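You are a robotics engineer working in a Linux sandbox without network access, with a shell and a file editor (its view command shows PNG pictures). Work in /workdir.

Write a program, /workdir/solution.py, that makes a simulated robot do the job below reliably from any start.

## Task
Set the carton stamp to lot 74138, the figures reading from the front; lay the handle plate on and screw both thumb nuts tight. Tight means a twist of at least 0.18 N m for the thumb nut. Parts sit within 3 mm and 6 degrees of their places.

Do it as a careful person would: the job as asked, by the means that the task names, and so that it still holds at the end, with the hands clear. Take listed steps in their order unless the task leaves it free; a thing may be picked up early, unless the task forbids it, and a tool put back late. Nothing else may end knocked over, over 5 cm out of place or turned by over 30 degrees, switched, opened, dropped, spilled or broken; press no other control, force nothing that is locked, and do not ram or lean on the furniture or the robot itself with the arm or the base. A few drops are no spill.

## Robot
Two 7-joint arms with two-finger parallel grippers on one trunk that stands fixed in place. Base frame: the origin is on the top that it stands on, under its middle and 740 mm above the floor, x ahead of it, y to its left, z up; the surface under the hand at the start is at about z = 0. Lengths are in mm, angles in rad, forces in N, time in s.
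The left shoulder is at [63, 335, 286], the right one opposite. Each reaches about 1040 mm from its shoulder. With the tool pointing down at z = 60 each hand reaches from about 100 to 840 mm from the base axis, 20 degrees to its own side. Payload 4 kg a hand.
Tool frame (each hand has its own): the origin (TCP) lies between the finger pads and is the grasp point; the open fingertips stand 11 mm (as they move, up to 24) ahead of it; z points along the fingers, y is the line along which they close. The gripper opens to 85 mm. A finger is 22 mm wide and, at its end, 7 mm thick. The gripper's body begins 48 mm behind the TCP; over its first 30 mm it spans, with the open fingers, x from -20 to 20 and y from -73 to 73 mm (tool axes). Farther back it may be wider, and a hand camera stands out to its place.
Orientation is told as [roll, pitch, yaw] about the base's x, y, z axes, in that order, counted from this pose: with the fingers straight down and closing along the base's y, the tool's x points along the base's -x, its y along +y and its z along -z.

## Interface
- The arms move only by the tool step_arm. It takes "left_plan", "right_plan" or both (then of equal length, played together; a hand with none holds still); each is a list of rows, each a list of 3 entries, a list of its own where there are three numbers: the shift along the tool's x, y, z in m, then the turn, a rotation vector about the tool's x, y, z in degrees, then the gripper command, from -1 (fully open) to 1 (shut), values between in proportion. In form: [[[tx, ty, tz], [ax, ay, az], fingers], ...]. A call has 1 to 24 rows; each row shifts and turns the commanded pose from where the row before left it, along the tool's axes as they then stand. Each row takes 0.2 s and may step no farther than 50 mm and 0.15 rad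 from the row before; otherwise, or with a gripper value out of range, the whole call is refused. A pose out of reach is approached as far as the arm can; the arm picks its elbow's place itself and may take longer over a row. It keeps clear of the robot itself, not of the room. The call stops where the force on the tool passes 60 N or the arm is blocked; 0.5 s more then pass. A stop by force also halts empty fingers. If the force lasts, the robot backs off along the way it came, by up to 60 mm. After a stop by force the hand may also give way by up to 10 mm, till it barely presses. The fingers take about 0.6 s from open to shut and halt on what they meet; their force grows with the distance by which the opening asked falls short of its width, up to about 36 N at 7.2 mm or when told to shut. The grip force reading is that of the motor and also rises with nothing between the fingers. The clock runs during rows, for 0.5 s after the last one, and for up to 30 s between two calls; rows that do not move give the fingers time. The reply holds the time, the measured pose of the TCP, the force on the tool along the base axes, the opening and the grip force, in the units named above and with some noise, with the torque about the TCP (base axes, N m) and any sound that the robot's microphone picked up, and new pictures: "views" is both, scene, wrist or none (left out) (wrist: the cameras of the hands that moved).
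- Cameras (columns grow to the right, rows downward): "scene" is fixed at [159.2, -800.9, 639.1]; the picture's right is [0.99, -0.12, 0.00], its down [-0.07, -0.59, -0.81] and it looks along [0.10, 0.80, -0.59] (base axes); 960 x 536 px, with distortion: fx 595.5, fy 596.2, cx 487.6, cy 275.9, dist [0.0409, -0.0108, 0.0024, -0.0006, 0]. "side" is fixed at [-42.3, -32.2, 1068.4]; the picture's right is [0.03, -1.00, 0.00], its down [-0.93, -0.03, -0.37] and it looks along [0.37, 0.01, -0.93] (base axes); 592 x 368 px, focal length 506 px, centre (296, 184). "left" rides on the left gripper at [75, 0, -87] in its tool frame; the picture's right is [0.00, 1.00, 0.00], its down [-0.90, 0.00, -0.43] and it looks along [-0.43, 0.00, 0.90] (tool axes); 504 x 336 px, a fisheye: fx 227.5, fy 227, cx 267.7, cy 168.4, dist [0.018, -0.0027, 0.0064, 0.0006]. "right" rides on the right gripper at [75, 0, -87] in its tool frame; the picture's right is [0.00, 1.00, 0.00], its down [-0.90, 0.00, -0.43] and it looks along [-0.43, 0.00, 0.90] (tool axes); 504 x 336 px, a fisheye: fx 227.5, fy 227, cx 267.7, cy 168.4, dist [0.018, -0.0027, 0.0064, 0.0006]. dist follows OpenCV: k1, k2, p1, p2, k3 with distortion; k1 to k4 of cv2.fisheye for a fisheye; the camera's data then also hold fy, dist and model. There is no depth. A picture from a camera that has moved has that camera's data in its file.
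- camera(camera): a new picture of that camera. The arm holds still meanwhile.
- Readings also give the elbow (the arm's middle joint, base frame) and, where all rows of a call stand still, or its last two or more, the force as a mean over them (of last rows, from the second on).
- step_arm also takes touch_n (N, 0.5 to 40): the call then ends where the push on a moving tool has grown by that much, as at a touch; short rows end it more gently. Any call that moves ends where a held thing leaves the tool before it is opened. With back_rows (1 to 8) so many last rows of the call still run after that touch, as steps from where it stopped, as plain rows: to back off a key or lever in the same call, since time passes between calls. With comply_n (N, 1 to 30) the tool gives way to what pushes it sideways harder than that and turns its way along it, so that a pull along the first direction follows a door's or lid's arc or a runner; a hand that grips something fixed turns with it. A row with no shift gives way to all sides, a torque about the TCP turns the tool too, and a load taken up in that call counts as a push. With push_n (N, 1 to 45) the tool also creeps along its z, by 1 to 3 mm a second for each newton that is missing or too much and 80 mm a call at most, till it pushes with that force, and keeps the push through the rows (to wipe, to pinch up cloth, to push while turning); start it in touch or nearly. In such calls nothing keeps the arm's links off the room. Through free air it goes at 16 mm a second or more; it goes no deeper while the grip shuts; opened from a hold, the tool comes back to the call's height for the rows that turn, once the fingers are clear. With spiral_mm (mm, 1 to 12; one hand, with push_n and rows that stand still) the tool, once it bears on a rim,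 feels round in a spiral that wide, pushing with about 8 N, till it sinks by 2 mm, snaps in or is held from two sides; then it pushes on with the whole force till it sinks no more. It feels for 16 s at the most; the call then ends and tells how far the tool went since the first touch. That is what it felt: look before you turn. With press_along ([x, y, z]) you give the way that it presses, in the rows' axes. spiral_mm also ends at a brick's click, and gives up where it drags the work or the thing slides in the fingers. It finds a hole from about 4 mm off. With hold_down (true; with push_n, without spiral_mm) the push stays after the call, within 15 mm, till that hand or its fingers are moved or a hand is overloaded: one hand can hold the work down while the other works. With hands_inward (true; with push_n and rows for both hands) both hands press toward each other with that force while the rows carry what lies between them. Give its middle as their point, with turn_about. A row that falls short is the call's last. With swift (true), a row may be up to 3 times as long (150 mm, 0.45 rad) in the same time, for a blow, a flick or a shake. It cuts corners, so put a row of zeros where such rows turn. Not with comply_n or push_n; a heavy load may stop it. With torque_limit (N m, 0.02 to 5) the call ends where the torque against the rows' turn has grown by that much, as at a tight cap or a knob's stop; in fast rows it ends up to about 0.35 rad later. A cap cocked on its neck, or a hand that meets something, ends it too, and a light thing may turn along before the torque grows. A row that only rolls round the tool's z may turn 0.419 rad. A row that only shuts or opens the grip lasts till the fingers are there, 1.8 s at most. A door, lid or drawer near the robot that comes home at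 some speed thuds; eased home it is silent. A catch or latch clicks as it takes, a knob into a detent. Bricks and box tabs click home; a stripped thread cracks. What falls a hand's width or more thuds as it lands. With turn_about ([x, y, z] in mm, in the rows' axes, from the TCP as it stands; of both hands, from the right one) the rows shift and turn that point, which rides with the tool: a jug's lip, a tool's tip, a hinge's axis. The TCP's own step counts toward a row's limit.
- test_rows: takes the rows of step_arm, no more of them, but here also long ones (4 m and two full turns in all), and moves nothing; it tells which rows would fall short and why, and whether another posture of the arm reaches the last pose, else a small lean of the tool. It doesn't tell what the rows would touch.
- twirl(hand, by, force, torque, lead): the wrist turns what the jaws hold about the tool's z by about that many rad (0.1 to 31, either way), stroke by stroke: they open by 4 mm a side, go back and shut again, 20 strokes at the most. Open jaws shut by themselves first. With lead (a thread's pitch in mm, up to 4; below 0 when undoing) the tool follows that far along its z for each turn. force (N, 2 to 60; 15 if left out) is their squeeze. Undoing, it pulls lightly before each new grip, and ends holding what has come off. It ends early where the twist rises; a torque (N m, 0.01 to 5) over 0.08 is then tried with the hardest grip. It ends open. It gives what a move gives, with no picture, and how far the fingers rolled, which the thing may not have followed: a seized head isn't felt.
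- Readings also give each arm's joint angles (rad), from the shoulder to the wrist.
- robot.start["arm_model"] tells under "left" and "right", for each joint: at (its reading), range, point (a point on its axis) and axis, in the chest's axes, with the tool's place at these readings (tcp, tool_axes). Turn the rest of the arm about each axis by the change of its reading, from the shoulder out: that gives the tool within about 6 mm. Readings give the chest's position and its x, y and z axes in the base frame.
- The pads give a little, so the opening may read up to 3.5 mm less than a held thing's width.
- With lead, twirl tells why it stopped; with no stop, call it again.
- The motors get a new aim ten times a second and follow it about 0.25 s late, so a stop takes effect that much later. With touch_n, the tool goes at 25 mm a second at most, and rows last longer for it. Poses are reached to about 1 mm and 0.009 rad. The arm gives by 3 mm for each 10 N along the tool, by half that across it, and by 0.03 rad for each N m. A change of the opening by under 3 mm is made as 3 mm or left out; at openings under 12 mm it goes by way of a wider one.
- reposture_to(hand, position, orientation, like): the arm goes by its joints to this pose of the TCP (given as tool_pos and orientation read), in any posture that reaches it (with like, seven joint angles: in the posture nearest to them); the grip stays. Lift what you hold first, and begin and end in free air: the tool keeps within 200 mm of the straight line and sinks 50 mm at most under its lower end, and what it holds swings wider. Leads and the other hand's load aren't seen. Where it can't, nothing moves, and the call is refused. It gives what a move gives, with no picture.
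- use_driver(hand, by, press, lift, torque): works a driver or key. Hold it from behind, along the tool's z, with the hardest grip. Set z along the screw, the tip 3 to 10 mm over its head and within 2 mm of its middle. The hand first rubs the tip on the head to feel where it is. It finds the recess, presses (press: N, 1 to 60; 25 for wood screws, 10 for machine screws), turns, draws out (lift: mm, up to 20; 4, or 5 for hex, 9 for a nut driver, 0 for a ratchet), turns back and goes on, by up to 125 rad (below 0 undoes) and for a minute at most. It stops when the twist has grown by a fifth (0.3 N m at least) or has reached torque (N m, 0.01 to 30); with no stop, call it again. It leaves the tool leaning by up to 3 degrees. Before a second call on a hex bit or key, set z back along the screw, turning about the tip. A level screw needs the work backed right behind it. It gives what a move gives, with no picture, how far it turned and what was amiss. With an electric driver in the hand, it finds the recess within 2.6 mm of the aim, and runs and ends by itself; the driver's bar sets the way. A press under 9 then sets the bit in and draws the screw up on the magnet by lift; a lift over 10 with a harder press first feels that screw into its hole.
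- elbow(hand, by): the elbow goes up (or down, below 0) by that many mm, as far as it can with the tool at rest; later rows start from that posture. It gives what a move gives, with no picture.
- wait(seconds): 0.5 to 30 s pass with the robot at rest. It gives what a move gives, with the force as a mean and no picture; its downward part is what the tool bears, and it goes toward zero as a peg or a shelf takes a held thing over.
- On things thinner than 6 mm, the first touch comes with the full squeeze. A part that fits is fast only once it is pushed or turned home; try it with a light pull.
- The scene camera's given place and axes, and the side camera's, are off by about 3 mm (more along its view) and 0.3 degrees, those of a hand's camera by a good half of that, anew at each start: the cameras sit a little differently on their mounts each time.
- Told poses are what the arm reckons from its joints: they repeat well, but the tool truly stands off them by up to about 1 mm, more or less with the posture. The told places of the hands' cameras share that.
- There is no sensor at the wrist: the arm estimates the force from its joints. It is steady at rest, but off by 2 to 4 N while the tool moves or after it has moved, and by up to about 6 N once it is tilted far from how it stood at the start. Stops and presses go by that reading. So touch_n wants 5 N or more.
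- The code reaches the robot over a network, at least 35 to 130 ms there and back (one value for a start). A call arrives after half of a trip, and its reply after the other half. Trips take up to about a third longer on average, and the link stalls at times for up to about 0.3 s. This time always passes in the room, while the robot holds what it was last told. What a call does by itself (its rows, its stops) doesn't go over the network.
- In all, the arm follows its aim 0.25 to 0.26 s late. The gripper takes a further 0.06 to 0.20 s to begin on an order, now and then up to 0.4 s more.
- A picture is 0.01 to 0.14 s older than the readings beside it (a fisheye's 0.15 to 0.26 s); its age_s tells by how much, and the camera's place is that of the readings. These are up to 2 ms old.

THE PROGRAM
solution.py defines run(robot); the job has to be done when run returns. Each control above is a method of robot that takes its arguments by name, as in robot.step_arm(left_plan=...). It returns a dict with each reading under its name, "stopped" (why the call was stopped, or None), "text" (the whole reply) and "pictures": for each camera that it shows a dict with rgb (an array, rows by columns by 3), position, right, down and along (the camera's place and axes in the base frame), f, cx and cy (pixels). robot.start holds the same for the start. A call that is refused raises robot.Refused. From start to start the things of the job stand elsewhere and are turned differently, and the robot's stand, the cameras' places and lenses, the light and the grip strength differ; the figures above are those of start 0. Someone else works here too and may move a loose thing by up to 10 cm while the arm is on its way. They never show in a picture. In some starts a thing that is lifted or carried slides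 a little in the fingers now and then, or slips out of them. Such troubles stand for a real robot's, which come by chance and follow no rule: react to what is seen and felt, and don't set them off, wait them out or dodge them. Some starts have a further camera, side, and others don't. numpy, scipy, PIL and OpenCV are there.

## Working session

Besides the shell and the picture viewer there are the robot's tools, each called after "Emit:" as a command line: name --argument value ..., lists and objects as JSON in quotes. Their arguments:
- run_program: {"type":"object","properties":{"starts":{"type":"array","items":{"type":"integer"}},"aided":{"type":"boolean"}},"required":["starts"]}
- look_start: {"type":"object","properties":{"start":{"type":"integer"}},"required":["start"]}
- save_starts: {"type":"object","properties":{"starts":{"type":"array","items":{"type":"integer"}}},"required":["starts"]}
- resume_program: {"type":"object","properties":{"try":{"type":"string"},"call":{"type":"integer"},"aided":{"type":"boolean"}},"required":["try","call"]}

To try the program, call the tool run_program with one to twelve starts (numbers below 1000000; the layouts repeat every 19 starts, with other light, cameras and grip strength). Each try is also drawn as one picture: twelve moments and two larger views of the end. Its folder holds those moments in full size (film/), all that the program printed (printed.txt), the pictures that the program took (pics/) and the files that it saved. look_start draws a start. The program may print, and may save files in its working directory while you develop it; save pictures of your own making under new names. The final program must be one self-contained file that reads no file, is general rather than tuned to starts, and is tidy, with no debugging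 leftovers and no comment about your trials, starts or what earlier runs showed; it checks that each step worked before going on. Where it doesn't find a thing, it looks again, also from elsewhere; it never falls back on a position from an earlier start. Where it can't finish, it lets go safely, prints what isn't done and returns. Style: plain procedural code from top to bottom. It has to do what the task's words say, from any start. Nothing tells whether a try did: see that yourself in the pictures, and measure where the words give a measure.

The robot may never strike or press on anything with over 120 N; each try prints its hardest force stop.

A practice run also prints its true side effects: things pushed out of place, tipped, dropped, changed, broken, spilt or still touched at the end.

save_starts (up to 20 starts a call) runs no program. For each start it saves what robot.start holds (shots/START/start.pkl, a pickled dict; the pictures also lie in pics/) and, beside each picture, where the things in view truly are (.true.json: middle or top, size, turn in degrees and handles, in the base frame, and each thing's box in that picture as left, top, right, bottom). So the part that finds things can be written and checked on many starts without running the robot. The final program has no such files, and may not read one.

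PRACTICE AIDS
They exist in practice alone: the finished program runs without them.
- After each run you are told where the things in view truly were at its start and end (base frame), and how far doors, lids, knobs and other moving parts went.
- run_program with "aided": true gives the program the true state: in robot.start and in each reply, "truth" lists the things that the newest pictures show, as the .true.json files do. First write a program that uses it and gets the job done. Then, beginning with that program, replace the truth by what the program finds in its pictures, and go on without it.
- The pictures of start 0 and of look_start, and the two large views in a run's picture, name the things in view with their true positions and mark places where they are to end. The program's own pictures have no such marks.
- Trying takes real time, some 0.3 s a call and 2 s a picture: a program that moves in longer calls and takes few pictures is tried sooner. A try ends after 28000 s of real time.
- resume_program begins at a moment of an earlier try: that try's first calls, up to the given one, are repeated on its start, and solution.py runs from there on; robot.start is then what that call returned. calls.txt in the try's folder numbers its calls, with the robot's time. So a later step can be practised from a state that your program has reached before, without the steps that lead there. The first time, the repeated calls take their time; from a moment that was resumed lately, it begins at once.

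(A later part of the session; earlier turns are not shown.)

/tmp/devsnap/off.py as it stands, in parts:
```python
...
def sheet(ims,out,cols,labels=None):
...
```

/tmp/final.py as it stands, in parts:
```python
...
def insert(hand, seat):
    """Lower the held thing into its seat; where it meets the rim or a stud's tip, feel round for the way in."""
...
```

```bash
cd /workdir && cat dev/p6_handle.py
```

```text
# ---------------------------------------------------------------- taking and putting down

HOVER = 50.0
QUARTER = np.pi / 2


def grasps_of(kind, holds, pitches, offsets):
    """Tool poses in a thing's frame, with the width between the fingers, a cost, and whether each is a straight one.

    A hold is a turn of the closing line, its middle, its width and its cost; an offset tells how far the
    fingertips lie aside of and beyond that middle, and what that costs."""
    rows = [(pose(turn @ about(Y, np.radians(pitch)) @ DOWN, centre) @ shift(aside, 0, deep - fingertip(width)),
             width, cost + extra, pitch == 0 and cost == 0 and (aside, deep) == offsets[0][:2])
            for turn, centre, width, cost in holds for pitch in pitches for aside, deep, extra in offsets]
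    frames, widths, costs, straight = map(np.array, zip(*rows))
    aloft, fits = shift(0, 0, 500), np.zeros(len(rows), bool)
    body = thing_boxes(dict(kind=kind, frame=aloft))
    for width in set(widths):
        fits[widths == width] = hand_clearance(aloft @ frames[widths == width], width + 3, body) > 0
    return dict(frames=frames[fits], widths=widths[fits], costs=costs[fits], straight=straight[fits])


TYPE_HOLDS = ((np.eye(3), (0, 0, 10.6), 25.7, 0), (about(Z, QUARTER), (0, 0, 10.6), 19.3, 0.1),  # by its head
              (np.eye(3), (0, 0, -11), 19.6, 0.8), (about(Z, QUARTER), (0, 0, -11), 15.2, 0.8),  # by its shank
              (about(X, QUARTER), (0, 0, 0), 38.8, 1.2))  # by its two ends
GRASPS = dict(
    type=grasps_of("type", [(turn @ about(Z, half), *hold) for half in (0, np.pi) for turn, *hold in TYPE_HOLDS],
                   range(-180, 180, 15),
                   [(0, 3, 0.2), (0, 8, 0), (4, 6, 0.3), (-4, 6, 0.3), (4, 1, 0.7), (-4, 1, 0.7), (0, -2, 1.0)]),
    nut=grasps_of("nut", [(about(Z, i * np.pi / 12), (0, 0, 2), 27.8, 0) for i in range(24)],
                  range(-180, 180, 15), [(0, 6, 0), (0, 3, 0.4), (0, 0, 1.2)]),
    plate=grasps_of("plate", [(about(Z, i * QUARTER), (0, 0, 17), 32.0, 0.1 * (i % 2 == 0)) for i in range(4)],
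                    range(-105, 106, 15), [(0, 15, 0), (0, 9, 0.3), (5, 9, 0.6), (-5, 9, 0.6)]))
STANCES = dict(  # the ways in which a thing may be set down, and their costs
    type=[(np.eye(3), 0)] + [(about(axis, QUARTER), 4) for axis in (X, Y, -X, -Y)],
    nut=[(np.eye(3), 0), (about(X, QUARTER), 6), (about(X, -QUARTER), 6)],
    plate=[(np.eye(3), 0), (about(X, 1.5), 4), (about(X, -1.5), 4)])
HELD_FAST = dict(  # slacks, in the tool's axes, for a thing that has kept its place in the fingers
    type=(0.7, 0.2, 0.2, 0.004, 0.01, 0.004), nut=(0.7, 0.2, 0.2, 0.01, 0.01, 0.004), plate=(2, 0.2, 2, 0.1, 0.1, 0.1))
HELD_LOOSE = dict(  # and for one that has slid
    type=(1, 0.2, 4, 0.004, 0.15, 0.004), nut=(1, 0.2, 4, 0.1, 0.15, 0.004), plate=(4, 0.2, 4, 0.2, 0.5, 0.2))


def upright_boxes():
    """What stands tall on the table: walls, leaflet, and the robot's stand and columns."""
    return world["tall"] + stand_boxes() + column_boxes("left") + column_boxes("right")


def room_at(spots, thing):
    """How much room a hand would have round a thing at each spot; it needs more beside what is tall."""
    return np.min([box_distance(spots, *part) for part in boxes_of([thing])]
                  + [box_distance(spots, *part) - 60 for part in upright_boxes()], 0)


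def free_stands(thing):
    """Poses in which a thing can be stood on a free part of the table, and their costs."""
    kind, ends = thing["kind"], (thing["frame"][:3, 3], world["holder"][:3, 3])
    spots = np.array(list(itertools.product(range(140, 540, 20), range(-480, 481, 20), [5.0])))
    room = room_at(spots, thing)
    costs = sum(np.linalg.norm(spots - end, axis=1) for end in ends) / 500 - np.minimum(room, 80) / 60
    costs += 1.5 * sum(~in_reach(hand, pose(DOWN, spots + 35 * Z)) for hand in HANDS)
    costs += 0.3 * int(thing["tries"]) * state["random"].random(len(spots))
    chosen = []
    for i in np.argsort(costs):
        if room[i] > 36 and all(np.linalg.norm(spots[i] - spots[j]) > 55 for j in chosen):
            chosen.append(i)
    rows = [(pose(about(Z, yaw) @ turn, spots[i]), costs[i] + extra)
            for i in chosen[:16] for turn, extra in STANCES[kind] for yaw in np.arange(12) * np.pi / 6]
    frames, costs = map(np.array, zip(*rows))
    frames[:, 2, 3] -= lowest(SHAPES[kind], frames)
    off_table = shift(0, 0, 20)  # all is raised alike, so that the table does not count
    boxes = [(off_table @ frame, half) for frame, half in boxes_of([thing]) + upright_boxes()]
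    clear = clearance(moved_spheres(off_table @ frames, outline_spheres(kind)), boxes) > 12
    return frames[clear], costs[clear]


def closed_clearance(tools, widths, spare, boxes):
    """The hand's clearance at tool poses and on the way up, with the fingers so much wider than each width."""
    gaps = np.zeros(len(tools))
    for width in np.unique(widths):
        rising = pose(place=np.outer((0, 12, 28, HOVER), Z))[:, None] @ tools[widths == width]
        gaps[widths == width] = hand_clearance(rising, width + spare, boxes).min(0)
    return gaps


def usable_grasps(hand, thing, straight):
    """The grasps by which a hand can take a thing where it is, with the opening for each."""
    grasps = GRASPS[thing["kind"]]
    tools = thing["frame"] @ grasps["frames"]
    keep = (tools[:, 2, 2] < -0.35) & in_reach(hand, tools) & (grasps["straight"] | (not straight))
    frames, widths, costs, tools = grasps["frames"][keep], grasps["widths"][keep], grasps["costs"][keep], tools[keep]
    boxes = obstacles(hand, [thing])
    spares = np.array([20, 14, 8])
    gaps = np.minimum([closed_clearance(tools, widths, spare, boxes + thing_boxes(thing)) for spare in spares],
                      closed_clearance(tools, widths, 0, boxes))
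    risks = 0.25 * np.maximum(5 - gaps, 0) + 0.04 * (20 - spares[:, None]) + 100 * (gaps < 1)
    costs = costs + risks.min(0) + 0.5 * (np.pi - lean(tools))
    keep = costs < 50
    return frames[keep], widths[keep], (widths + spares[risks.argmin(0)])[keep], costs[keep]


def placing_costs(hand, thing, tools, widths):
    """What it costs to let a thing go at each tool pose; infinite where the hand cannot."""
    boxes = obstacles(hand, [thing])
    gaps = np.minimum(closed_clearance(tools, widths, 0, boxes), closed_clearance(tools, widths, 14, boxes))
    return np.where(gaps > 1.5, 0.2 * np.maximum(8 - gaps, 0), np.inf)


def transfer_path(hand, pick, place, long_way):
    """The way that a hand would take with a thing, in a fixed number of poses."""
    corners = [shift(0, 0, HOVER) @ pick, pick, lifted(pick, 160), lifted(place, 160), shift(0, 0, -20) @ place]
    legs = [glide(a, b, steps, long_way and steps > 9) for a, b, steps in zip(corners, corners[1:], (1, 3, 22, 4))]
    return np.concatenate([corners[:1], legs[0], legs[1], bowed(hand, legs[2]), legs[3]])


def landing(tool, goal):
    """The path by which a held thing comes down on its goal; over the holder it goes on into the seat."""
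    return np.array([shift(0, 0, 25) @ tool, shift(0, 0, -20 * (goal[2, 3] > 45)) @ tool])


def plan_for(hand, thing, goals, goal_costs, straight):
    """The best way for a hand to take a thing to one of the goals: grasp, opening, path, posture and cost; or None."""
    frames, widths, openings, costs = usable_grasps(hand, thing, straight)
    costs = costs + 0.7 * int(thing["tries"]) * (state["random"].random(len(costs)) + state["random"].random())
    picks, places = thing["frame"] @ frames, goals[:, None] @ frames
    loads = moved_spheres(inverse(frames), outline_spheres(thing["kind"]))
    costs = goal_costs[:, None] + costs + 0.5 * (np.pi - lean(places)) + 0.2 * apart(picks, places)[1]
    pairs = np.argwhere((places[..., 2, 2] < -0.35) & in_reach(hand, places))
    pairs = pairs[hand_clearance(places[tuple(pairs.T)], 30, []) > 0] if len(pairs) else pairs
    pairs = pairs[np.argsort(costs[tuple(pairs.T)])][:4000]
    for first in range(0, len(pairs), 400):
        goal, grasp = pairs[first:first + 400].T
        total = costs[goal, grasp] + placing_costs(hand, thing, places[goal, grasp], widths[grasp])
        order = [i for i in np.argsort(total) if np.isfinite(total[i])]
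        order = [i for rank, i in enumerate(order) if (grasp[order[:rank]] == grasp[i]).sum() < 6][:24]
        if not order:
            continue
        goal, grasp, total = (np.tile(column[order], 2) for column in (goal, grasp, total))
        long_way = np.arange(len(total)) >= len(order)
        paths = np.array([transfer_path(hand, *ends) for ends in zip(picks[grasp], places[goal, grasp], long_way)])
        gaps = np.array([hand_clearance(path[4:-4], 30, obstacles(hand, [thing]), load).min()
                         for path, load in zip(paths, loads[grasp])])
        for cost, i, joints in best_paths(hand, paths, total + 0.5 * long_way + 4 * (gaps < 18), openings[grasp]):
            end, hold = goals[goal[i]], grasp[i]
            if can_carry(hand, thing, paths[i, 0], joints, landing(end @ frames[hold], end), widths[hold], loads[hold]):
                return dict(cost=cost, hand=hand, grasp=frames[hold], width=widths[hold], opening=openings[hold],
                            goal=end, path=paths[i], joints=joints)
    return None


def can_carry(hand, thing, *journey):
    """Whether there will be a way for the hand once it has taken the thing up."""
    things = world["things"]
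    forget(thing)
    way = next(ways(hand, *journey), None)
    world["things"] = things
    return way is not None


def plan(thing, goals, goal_costs, straight):
    """The better of the two hands' plans, or None."""
    options = [plan_for(hand, thing, goals, goal_costs, straight) for hand in HANDS]
    return min(filter(None, options), key=lambda option: option["cost"], default=None)


def is_holding(hand, thing):
    return thing["width"] - 5 < gap_of(hand) < thing["width"] + 3


def look_in_hand(hand):
    """See whether the held thing has slid or turned between the fingers; returns the view."""
    thing, view = state[hand]["thing"], painted(snap(hand))
    kind, axes, before = thing["kind"], view["tool"][:3, :3], view["tool"] @ thing["held"]
    if not is_holding(hand, thing):
        raise Trouble(f"the {kind} has left the fingers")
    thing["frame"] = before
    pivot, screens = view["tool"] @ shift(0, 0, 18), screens_round(thing)
    turns = (0, -0.2, 0.2) + (-0.5, 0.5, -0.9, 0.9) * (kind == "plate")
    fits = [(*align(SHAPES[kind], before, [view], (4, 3, 2, 1.5, 1.5), HELD_FAST[kind], screens, axes), 0.12)]
    for turn, slide in itertools.product(turns, (0, 3, 7)):
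        guess = shift(0, 0, -slide) @ pivot @ pose(about(Y, turn)) @ inverse(pivot) @ before
        fits.append((*align(SHAPES[kind], guess, [view], (5, 4, 3, 2, 1.5, 1.5), HELD_LOOSE[kind], screens, axes), 0))
    frame, quality, _ = max(fits, key=lambda fit: fit[1] + fit[2] - 0.1 * apart(fit[0], before)[1])
    dbg("  in hand", kind, (frame[:3, 3] - before[:3, 3]) @ axes, np.degrees(rotvec(axes.T @ frame[:3, :3] @ before[:3, :3].T @ axes)), round(quality, 2), round(fits[0][1], 2), frame[:3, 3])
    if quality > 0.2:
        thing.update(frame=frame, held=inverse(view["tool"]) @ frame)
    state[hand]["load"] = moved_spheres(thing["held"], outline_spheres(kind))
    return view


def reach_round(thing, choice):
    """Bring the open fingers round a thing by a planned grasp, after seeing that it is still where it was."""
    hand, kind, views, planned = choice["hand"], thing["kind"], thing["views"], thing["frame"]
    rest(OTHER[hand])
    go(hand, choice["path"], choice["joints"], choice["opening"])
    view = painted(snap(hand))
    world["views"], thing["views"] = [view], []
    frame = refit(kind, [planned], [view, view] + views, [thing])[0]
    if kind == "nut" or frame[:3, 0] @ planned[:3, 0] < 0:  # the shapes look the same when turned about their z
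        spin = heading(frame[:3, :3].T @ planned[:3, 0])
        frame = frame @ pose(about(Z, spin if kind == "nut" else np.pi))
    if not bears_out(view, thing, frame, 0.24) or apart(frame, planned)[0] > 7 or apart(frame, planned)[1] > 0.25:
        raise Trouble(f"the {kind} is no longer where it was")
    tool = frame @ choice["grasp"]
    move(hand, [shift(0, 0, HOVER - 12) @ tool])
    thing.update(frame=frame, held=inverse(choice["grasp"]), width=choice["width"])
    state[hand]["thing"], world["views"] = thing, []
    if follow(hand, [steered(hand, tool)], 20, touch_n=10):
        raise Trouble(f"the fingers met something on their way down to the {kind}")
    return tool


def take(thing, choice):
    """Take a thing up by a planned grasp."""
    hand, tool = choice["hand"], reach_round(thing, choice)
    off = (thing["frame"][:3, 3] - spot(tool_of(hand), thing["held"][:3, 3])) @ tool[:3, :3]
    thing["held"] = shift(off[0], 0, off[2]) @ thing["held"]
    fingers(hand, 0)
    if not is_holding(hand, thing):
        raise Trouble(f"the fingers did not close on the {thing['kind']}")
    forget(thing)
    move(hand, [shift(0, 0, 12) @ state[hand]["aim"], shift(0, 0, HOVER) @ state[hand]["aim"]], 20)
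    look_in_hand(hand)


def carry_to(hand, goals, costs):
    """Bring the held thing to a little above the cheapest goal that the arm can get it to; returns its index."""
    thing = state[hand]["thing"]
    tools = goals @ inverse(thing["held"])
    costs = costs + 0.5 * (np.pi - lean(tools)) + 0.2 * apart(tools, state[hand]["aim"])[1]
    order = [i for i in np.argsort(costs) if tools[i, 2, 2] < -0.3 and in_reach(hand, tools[i])]
    if order:
        costs[order] += placing_costs(hand, thing, shift(0, 0, 3) @ tools[order], np.full(len(order), thing["width"]))
    for i in sorted(order, key=lambda i: costs[i])[:15]:
        way = way_to(hand, landing(tools[i], goals[i])) if np.isfinite(costs[i]) else None
        if way is not None:
            move(hand, way)
            return i
    raise Trouble(f"the {hand} hand cannot bring the {thing['kind']} where it is wanted")


def release(hand):
    """Open the fingers, note where that leaves the thing, and draw the hand up."""
    thing, state[hand]["thing"], state[hand]["load"], world["views"] = state[hand]["thing"], None, NO_LOAD, []
    thing["views"] = []
    if not is_known(thing):
        thing.update(frame=tool_of(hand) @ thing["held"], lost=not is_holding(hand, thing))
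        world["things"].append(thing)
    fingers(hand, max(thing["width"] + 14, gap_of(hand)))
    move(hand, [shift(0, 0, 8) @ state[hand]["aim"], shift(0, 0, HOVER) @ state[hand]["aim"]], 25)


def stand_down(hand, planned=None):
    """Stand the held thing on a free part of the table and let it go."""
    thing = state[hand]["thing"]
    goals, costs = free_stands(thing)
    if planned is not None:
        goals, costs = np.concatenate([goals, [planned]]), np.r_[costs, costs.min() - 3]
    goal = goals[carry_to(hand, goals, costs)]
    look_in_hand(hand)
    tool = goal @ inverse(thing["held"])
    move(hand, [shift(0, 0, 20) @ tool])
    if not follow(hand, [shift(0, 0, 6) @ tool], 5, touch_n=6):
        follow(hand, [shift(0, 0, -0.5) @ tool], 1.5, touch_n=6)
    release(hand)


def slide_clear(thing):
    """Draw a thing toward more room with the shut fingertips pressed on its top; False if that cannot be done."""
    points = carry(thing["frame"], SHAPES[thing["kind"]]["patches"][:, :3])
    top = points[points[:, 2] > points[:, 2].max() - 1.5].mean(0)
    slides = np.vstack([ring(span, 0, sides=16) for span in (50, 90)])
    swept = pose(place=np.linspace(0.15, 1, 6)[:, None, None] * slides + 2 * Z) @ thing["frame"]
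    gaps = clearance(moved_spheres(swept, outline_spheres(thing["kind"])), boxes_of([thing]) + upright_boxes())
    slides = slides[gaps.min(0) > 0]
    gains = room_at(thing["frame"][:3, 3] + slides, thing).clip(max=60) + 8 * state["random"].random(len(slides))
    touching = np.sign(-DOWNWARD[:, 2].round(1)) * [11, 7, fingertip(0)]  # the lowest corner of the fingertips
    tools = pose(DOWNWARD, top) @ pose(place=-touching)
    for slide, hand in itertools.product(slides[np.argsort(-gains)[:5]], HANDS):
        stroke = pose(place=[HOVER * Z, 20 * Z, 0 * Z, slide / 3, 2 * slide / 3, slide, slide + HOVER * Z])
        paths = stroke @ tools[:, None]
        paths = paths[(hand_clearance(paths, 0, obstacles(hand, [thing])) > 2).all(1) & in_reach(hand, paths).all(1)]
        for _, index, joints in best_paths(hand, paths, 3 * (np.pi - lean(paths[:, 0])), np.zeros(len(paths))):
            dbg("slide", hand, thing["frame"][:3, 3], slide, paths[index, 2])
            rest(OTHER[hand])
            go(hand, paths[index], joints, 0)
            thing["views"], world["views"] = [], []
            move(hand, [shift(0, 0, 10) @ paths[index, 2]])
            if follow(hand, [shift(0, 0, -6) @ paths[index, 2]], 3, touch_n=6):
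                here = state[hand]["aim"]
                follow(hand, [here, here, shift(*slide) @ here], 4, push_n=10, press_along=(-here[2, :3]).tolist())
                thing.update(frame=shift(*slide) @ thing["frame"], tries=min(thing["tries"], 1))
            move(hand, [shift(0, 0, HOVER) @ state[hand]["aim"]], 20)
            return True
    return False


def let_go(hand):
    """Free a hand after a failed step: what it still carries is stood on the table, or else lowered where it is."""
    thing = state[hand]["thing"]
    if thing is None:
        return
    state["readings"] = state["robot"].wait(seconds=1)
    if not is_known(thing) and is_holding(hand, thing):
        try:
            follow(hand, [lifted(state[hand]["aim"], 130)])
            look_in_hand(hand)
            return stand_down(hand)
        except Trouble as trouble:
            print(trouble)
        if state[hand]["thing"] and is_holding(hand, thing):
            follow(hand, [shift(0, 0, 25 - tool_of(hand)[2, 3]) @ state[hand]["aim"]], 5, touch_n=6)
    if state[hand]["thing"]:
        release(hand)
```

```bash
cd /workdir && cat dev/harness.py dev/thaw.py dev/off.py; cat story.sh; ls runs/030_start2014/pics | grep png | tr '\n' ' '
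```

```text
# ======== development harness (not part of the final program)
import pickle as _pk, time as _tm, traceback as _tb
np.set_printoptions(precision=2, suppress=True, linewidth=170)
_LOG = []
import builtins as _bi
_F = open('debug.txt', 'w')
def dbg(*a): _bi.print(*a, file=_F, flush=True)
def print(*a):
    dbg('>>', *a); _SAID.append(' '.join(map(str, a)))
    if _SAID.count(_SAID[-1]) < 3 and 'holder' in world: _STATES.append(_freeze(_SAID[-1]))
_STATES = []
def _freeze(why):
    import copy
    def slim(v): return v and {k: v[k] for k in ("hand","tool","gap","camera")}
    w = {k: v for k, v in world.items() if k not in ('views', 'things')}
    w['things'] = [dict(t, views=[slim(v) for v in t['views']]) for t in world['things']]; w['views'] = []
    st = {h: dict(state[h], thing=state[h]['thing'] and dict(state[h]['thing'], views=[])) for h in HANDS}
    return copy.deepcopy(dict(why=why, call=_W.n, world=w, hands=st, readings={k: v for k, v in state['readings'].items() if k not in ('pictures', 'truth')}))
_keep_at = keep_at
def keep_at(step, tries):
    def logged():
        _STATES.append(_freeze('step')); return step()
    return _keep_at(logged, tries)
_SAID = []
_run, _snap = run, snap
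def snap(hand):
    v = _snap(hand)
    _LOG.append(dict(view={k: v[k] for k in ('hand','tool','gap','rgb','focal','centre','dist','camera')}, joints={h: joints_of(h) for h in HANDS}, truth=_W.truth, call=_W.n, time=state["readings"]["time"], tag=_tb.extract_stack()[-2].name))
    return v
class _W:
    n = 0; truth = None
    def __init__(s, r): s.r = r; s.start = r.start; s.Refused = r.Refused
    def __getattr__(s, name):
        f = getattr(s.r, name)
        def g(**k):
            _W.n += 1
            try: out = f(**k)
            except s.r.Refused as e:
                dbg(f'   [{_W.n}] {name} REFUSED', e, *([k, joints_of(k['hand'])] if 'hand' in k else [])); raise
            if 'truth' in out: _W.truth = out['truth']
            if name == 'test_rows':
                if 'short' in out['text']: dbg(f'   [{_W.n}] test', out['text'][:200])
            elif name != 'camera':
                h = k.get('hand') or ('left' if 'left_plan' in k else 'right' if 'right_plan' in k else 'right')
                extra = {a: b for a, b in k.items() if a not in ('left_plan', 'right_plan', 'hand', 'position', 'orientation', 'like')}
                known = ('left_', 'right_', 'chest', 'time', 'left joints', 'right joints', 'head')
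                more = [l for l in out['text'].split('\n') if not l.startswith(known)]
                dbg(f'   [{_W.n}] t={out["time"]} {name} {h[0]} {extra or ""} p={out[h + "_tool_pos"]} o={out[h + "_orientation"]} gap={out[h + "_finger_gap"]} g={out[h + "_grasp_force"]} F={out[h + "_contact_force"]}', *[m[:260] for m in more], *([np.array(out[h + '_joint angles'])] if name in ('twirl', 'reposture_to') else []))
            return out
        return g
def run(robot):
    t0 = _tm.time()
    try: _run(_W(robot))
    finally:
        _bi.print('real', round(_tm.time() - t0), 'cpu', round(_tm.process_time()), 'MB', __import__('resource').getrusage(0).ru_maxrss // 1024, '|', ' | '.join(_SAID[-2:])[-300:])
        _pk.dump(dict(states=_STATES, log=_LOG, start={k: v for k, v in robot.start.items() if k != 'pictures'}, pictures={h: p for h, p in robot.start.get('pictures', {}).items() if h in HANDS}), open('log.pkl', 'wb'))
import sys; sys.path.insert(0,'/workdir/dev')
from off import *
import copy, itertools
def thaw(m,run,why,nth=0):
    D=load('/workdir/runs/'+run); S=copy.deepcopy([s for s in D['states'] if why in s['why']][nth])
    class R: start=D['start']
    m.begin(R); m.world.update(S['world']); m.state.update(S['hands']); m.state['readings']=S['readings']; m.reachable=lambda *a:True; m.dbg=lambda *a:print('  ',*a)
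    return D,S
import pickle,glob,sys,numpy as np,cv2,os
np.set_printoptions(precision=2,suppress=True,linewidth=170)
def source(*parts):
    import types
    m=types.ModuleType('sol'); src=''.join(open(f).read() for f in sorted(glob.glob('/workdir/dev/p[0-9]*.py')))
    open('/tmp/sol.py','w').write(src)
    exec(compile(src,'/tmp/sol.py','exec'),m.__dict__); return m
DATA={int(d.split('start')[1]):d for d in sorted(glob.glob('/workdir/runs/00[67]_start*'))}
def load(s): return pickle.load(open((DATA[s] if isinstance(s,int) else s)+'/log.pkl','rb'))
def truths(L):
    T={}
    for e in L['log']:
        for t in e['truth'] or []:
            if 'yaw' in t: T.setdefault((t['name'],tuple(t['centre'])),t)
    return list(T.values())
def sheet(ims,out,cols,labels=None):
    H=max(i.shape[0] for i in ims);W=max(i.shape[1] for i in ims);o=[]
    for k,i in enumerate(ims):
        if i.ndim==2:i=np.dstack([i]*3)
        i=cv2.copyMakeBorder(np.ascontiguousarray(np.clip(i,0,255).astype(np.uint8)),0,H-i.shape[0]+2,0,W-i.shape[1]+2,0)
        if labels: cv2.putText(i,str(labels[k]),(3,13),0,0.45,(0,255,255),1)
        o.append(i)
    while len(o)%cols:o.append(o[0]*0)
    cv2.imwrite(out,np.vstack([np.hstack(o[i:i+cols]) for i in range(0,len(o),cols)])[:,:,::-1])
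def crop(m,v,c,half,size=200):
    eye=v['camera'][:3,3];w=m.unit(np.array(c,float)-eye);r=m.unit(np.cross(v['camera'][:3,1],w));d=np.cross(w,r)
    g=(np.arange(size)+.5)/size*2*half-half
    P=np.array(c)+g[None,:,None]*r+g[:,None,None]*d
    uv=m.project(v,P).astype(np.float32)
    def to(Q):
        Q=np.asarray(Q)-eye;Q=Q/(Q@w)[...,None]*np.linalg.norm(np.array(c)-eye)
        return np.stack([Q@r,Q@d],-1)/(2*half)*size+size/2-.5
    return cv2.remap(v['rgb'],uv[...,0],uv[...,1],cv2.INTER_CUBIC),to
class Fake:
    def __init__(s,start): s.start=start
def mkview(m,e):
    v=e['view']; J=e.get('joints')
    if J is None:
        P=m.postures(v['hand'],v['tool'][None])[0]
        J={v['hand']:P[np.abs(P[:2,[2,4]]).sum(1).argmin()],m.OTHER[v['hand']]:np.array(m.REST+[0])}
    for h in J: m.state['readings'][h+'_joint angles']=J[h]
    return m.painted(m.view_of(v['hand'],dict(rgb=v['rgb'],f=v['focal'][0],fy=v['focal'][1],cx=v['centre'][0],cy=v['centre'][1],dist=v['dist']),v['tool'],v['gap']))
def views_of(m,L,pick=None):
    """rebuild all views (or those picked) with calibrated mounts"""
    m.begin(Fake(dict(L['start'])))
    for h in m.HANDS:
        es=[e for e in L['log'] if e['view']['hand']==h and e['view']['gap']>84][:3]
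        if es:
            m.state[h]['table']=m.table_colour([e['view'] for e in es])
            m.calibrate(h,[mkview(m,e) for e in es])
    for i,e in enumerate(L['log']):
        if pick is None or pick(i,e): e['v']=mkview(m,e)
    return [e for e in L['log'] if 'v' in e]
def groups(es):
    G={}
    for e in es:
        if 'about' in e: G.setdefault((e['about']['name'],tuple(e['about']['centre'])),[]).append(e)
    return [(g[0]['about'],[e['v'] for e in g]) for g in G.values()]
def draw(m,shape,F,v,half,size=200,centre=None,gamma=0.75,mark=True):
    im,to=crop(m,v,F[:3,3] if centre is None else centre,half,size); im=np.ascontiguousarray((255*(np.clip(im,0,255)/255.)**gamma).astype(np.uint8))
    e=m.seen_edges(shape,F,v,[])
    if mark:
      for p in to(m.carry(F,e[:,:3])): cv2.circle(im,tuple((p*16).round().astype(int)),8,(0,255,0),-1,cv2.LINE_AA,4)
    return im
#!/bin/bash
# usage: story.sh RUN [from] [to]  -- the decisions of a run
grep -n "^>>\|^stock\|^staging\|^direct\|REFUSED\|^nut rise\|^plate slope\|^cradle\|^rack\|^board\|^leaflet" runs/$1/debug.txt | awk -F: -v a=${2:-0} -v b=${3:-99999} '$1>=a && $1<=b' | cut -c1-${W:-130} | awk '{k=$0; sub(/^[0-9]+:/,"",k); if(k!=p) print; p=k}'
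000_left.png 000_right.png 000_scene.png 000_side.png 006_right.png 011_right.png 015_right.png 020_right.png 026_left.png 032_left.png 038_left.png 044_left.png 049_left.png 054_left.png 059_left.png 063_left.png 068_left.png 075_left.png 083_left.png 088_left.png 092_left.png 097_left.png 1005_right.png 1009_right.png 101_left.png 1021_right.png 1025_right.png 1038_right.png 1042_right.png 1054_right.png 1058_right.png 106_left.png 1072_right.png 1076_right.png 110_left.png 116_left.png 123_left.png 127_left.png 130_left.png 141_left.png 146_left.png 154_left.png 160_left.png 165_left.png 168_left.png 179_left.png 183_left.png 191_left.png 198_left.png 202_left.png 213_left.png 217_left.png 225_left.png 231_left.png 236_left.png 246_left.png 250_left.png 256_left.png 262_left.png 267_left.png 277_left.png 281_left.png 287_left.png 293_left.png 298_left.png 302_left.png 313_left.png 317_left.png 322_left.png 327_left.png 333_left.png 338_left.png 348_left.png 352_left.png 358_left.png 364_left.png 368_left.png 371_left.png 382_left.png 386_left.png 397_right.png 403_right.png 407_right.png 418_right.png 422_right.png 427_right.png 433_right.png 437_right.png 441_right.png 451_right.png 455_right.png 466_left.png 472_left.png 476_left.png 479_left.png 490_left.png 494_left.png 503_right.png 516_right.png 520_right.png 524_right.png 528_right.png 533_right.png 540_right.png 544_right.png 554_right.png 558_right.png 563_right.png 569_right.png 574_right.png 577_right.png 587_right.png 591_right.png 596_right.png 610_right.png 614_right.png 630_left.png 635_left.png 653_right.png 657_right.png 669_right.png 673_right.png 686_right.png 690_right.png 702_right.png 706_right.png 719_right.png 723_right.png 735_right.png 739_right.png 751_right.png 755_right.png 768_right.png 772_right.png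 784_right.png 788_right.png 801_right.png 805_right.png 818_right.png 822_right.png 834_right.png 838_right.png 850_right.png 854_right.png 872_left.png 876_left.png 893_right.png 897_right.png 910_right.png 914_right.png 932_left.png 938_left.png 956_right.png 960_right.png 972_right.png 976_right.png 988_right.png 992_right.png 
```

```bash
cd /workdir && python - <<'E'
import sys; sys.path.insert(0,'dev')
from off import *
from PIL import Image
ns='494_left 503_right 516_right 520_right 524_right 528_right 533_right 540_right 544_right 554_right 558_right 563_right 569_right 574_right 577_right 587_right 591_right 596_right 610_right 614_right'.split()
sheet([cv2.resize(np.array(Image.open(f'runs/030_start2014/pics/{n}.png').convert('RGB')),None,fx=.75,fy=.75,interpolation=cv2.INTER_AREA) for n in ns],'/tmp/a.png',5,ns)
ns='630_left 635_left 653_right 657_right 669_right 673_right 686_right 690_right 702_right 706_right 719_right 723_right 735_right 739_right 751_right 755_right 768_right 772_right 1072_right 1076_right'.split()
sheet([cv2.resize(np.array(Image.open(f'runs/030_start2014/pics/{n}.png').convert('RGB')),None,fx=.75,fy=.75,interpolation=cv2.INTER_AREA) for n in ns],'/tmp/b.png',5,ns)
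E
sed -n 470,640p runs/030_start2014/calls.txt | awk '{printf "%s:%s:%s ", $1,$2,$4}'
```

```text
470:617.7:test_rows 471:619.5:step_arm 472:620.5:wait 473:620.6:camera 474:620.9:test_rows 475:624.9:step_arm 476:625.9:wait 477:626.0:camera 478:631.0:test_rows 479:632.5:step_arm 480:633.6:wait 481:633.6:camera 482:634.0:test_rows 483:636.3:step_arm 484:637.6:wait 485:637.7:camera 486:642.4:step_arm 487:642.5:test_rows 488:644.8:step_arm 489:645.9:wait 490:646.0:camera 491:647.1:step_arm 492:649.1:step_arm 493:650.3:step_arm 494:651.4:step_arm 495:652.5:wait 496:652.6:camera 497:652.9:test_rows 498:656.3:step_arm 499:657.4:wait 500:657.4:camera 501:658.3:step_arm 502:659.5:step_arm 503:661.0:step_arm 504:662.2:step_arm 505:663.4:step_arm 506:664.7:step_arm 507:664.8:test_rows 508:666.5:step_arm 509:667.6:wait 510:667.6:camera 511:667.9:test_rows 512:669.6:step_arm 513:670.7:wait 514:670.7:camera 515:673.7:step_arm 516:673.8:test_rows 517:674.9:step_arm 518:676.0:wait 519:676.0:camera 520:677.0:step_arm 521:679.8:step_arm 522:681.0:step_arm 523:682.3:step_arm 524:683.3:wait 525:683.4:camera 526:683.7:test_rows 527:686.6:step_arm 528:687.7:wait 529:687.7:camera 530:689.3:step_arm 531:690.4:wait 532:690.4:camera 533:691.6:step_arm 534:692.3:step_arm 535:694.3:step_arm 536:695.9:step_arm 537:697.0:step_arm 538:698.4:step_arm 539:698.4:test_rows 540:699.6:step_arm 541:700.6:wait 542:700.7:camera 543:701.0:test_rows 544:703.4:step_arm 545:704.5:wait 546:704.5:camera 547:707.4:step_arm 548:707.5:test_rows 549:709.5:step_arm 550:710.6:wait 551:710.7:camera 552:711.7:step_arm 553:713.8:step_arm 554:777.4:twirl 555:778.4:step_arm 556:850.0:twirl 557:851.3:step_arm 558:852.4:step_arm 559:853.8:step_arm 560:853.8:test_rows 561:855.4:step_arm 562:856.6:wait 563:856.7:camera 564:857.0:test_rows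 565:859.3:step_arm 566:860.4:wait 567:860.5:camera 568:862.8:step_arm 569:865.9:reposture_to 570:868.2:reposture_to 571:870.5:step_arm 572:873.1:reposture_to 573:875.6:reposture_to 574:875.7:test_rows 575:876.7:step_arm 576:877.4:step_arm 577:879.2:step_arm 578:880.3:step_arm 579:881.8:step_arm 580:881.9:test_rows 581:882.8:step_arm 582:883.9:wait 583:883.9:camera 584:884.2:test_rows 585:887.4:step_arm 586:888.9:wait 587:890.0:wait 588:890.0:camera 589:892.9:step_arm 590:896.0:reposture_to 591:898.3:reposture_to 592:899.7:step_arm 593:902.2:reposture_to 594:904.7:reposture_to 595:904.7:test_rows 596:905.7:step_arm 597:906.5:step_arm 598:908.3:step_arm 599:911.7:step_arm 600:912.8:step_arm 601:914.6:step_arm 602:914.6:test_rows 603:915.8:step_arm 604:916.9:wait 605:916.9:camera 606:917.3:test_rows 607:920.4:step_arm 608:921.4:wait 609:921.5:camera 610:924.1:step_arm 611:924.2:test_rows 612:926.0:step_arm 613:926.7:step_arm 614:928.5:step_arm 615:930.8:step_arm 616:932.0:step_arm 617:933.5:step_arm 618:933.5:test_rows 619:935.3:step_arm 620:936.3:wait 621:936.4:camera 622:936.7:test_rows 623:939.0:step_arm 624:940.1:wait 625:940.2:camera 626:943.0:step_arm 627:943.1:test_rows 628:945.0:step_arm 629:945.7:step_arm 630:947.4:step_arm 631:950.8:step_arm 632:952.0:step_arm 633:953.5:step_arm 634:953.5:test_rows 635:954.8:step_arm 636:955.9:wait 637:956.0:camera 638:956.3:test_rows 639:958.6:step_arm 640:959.7:wait 
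```

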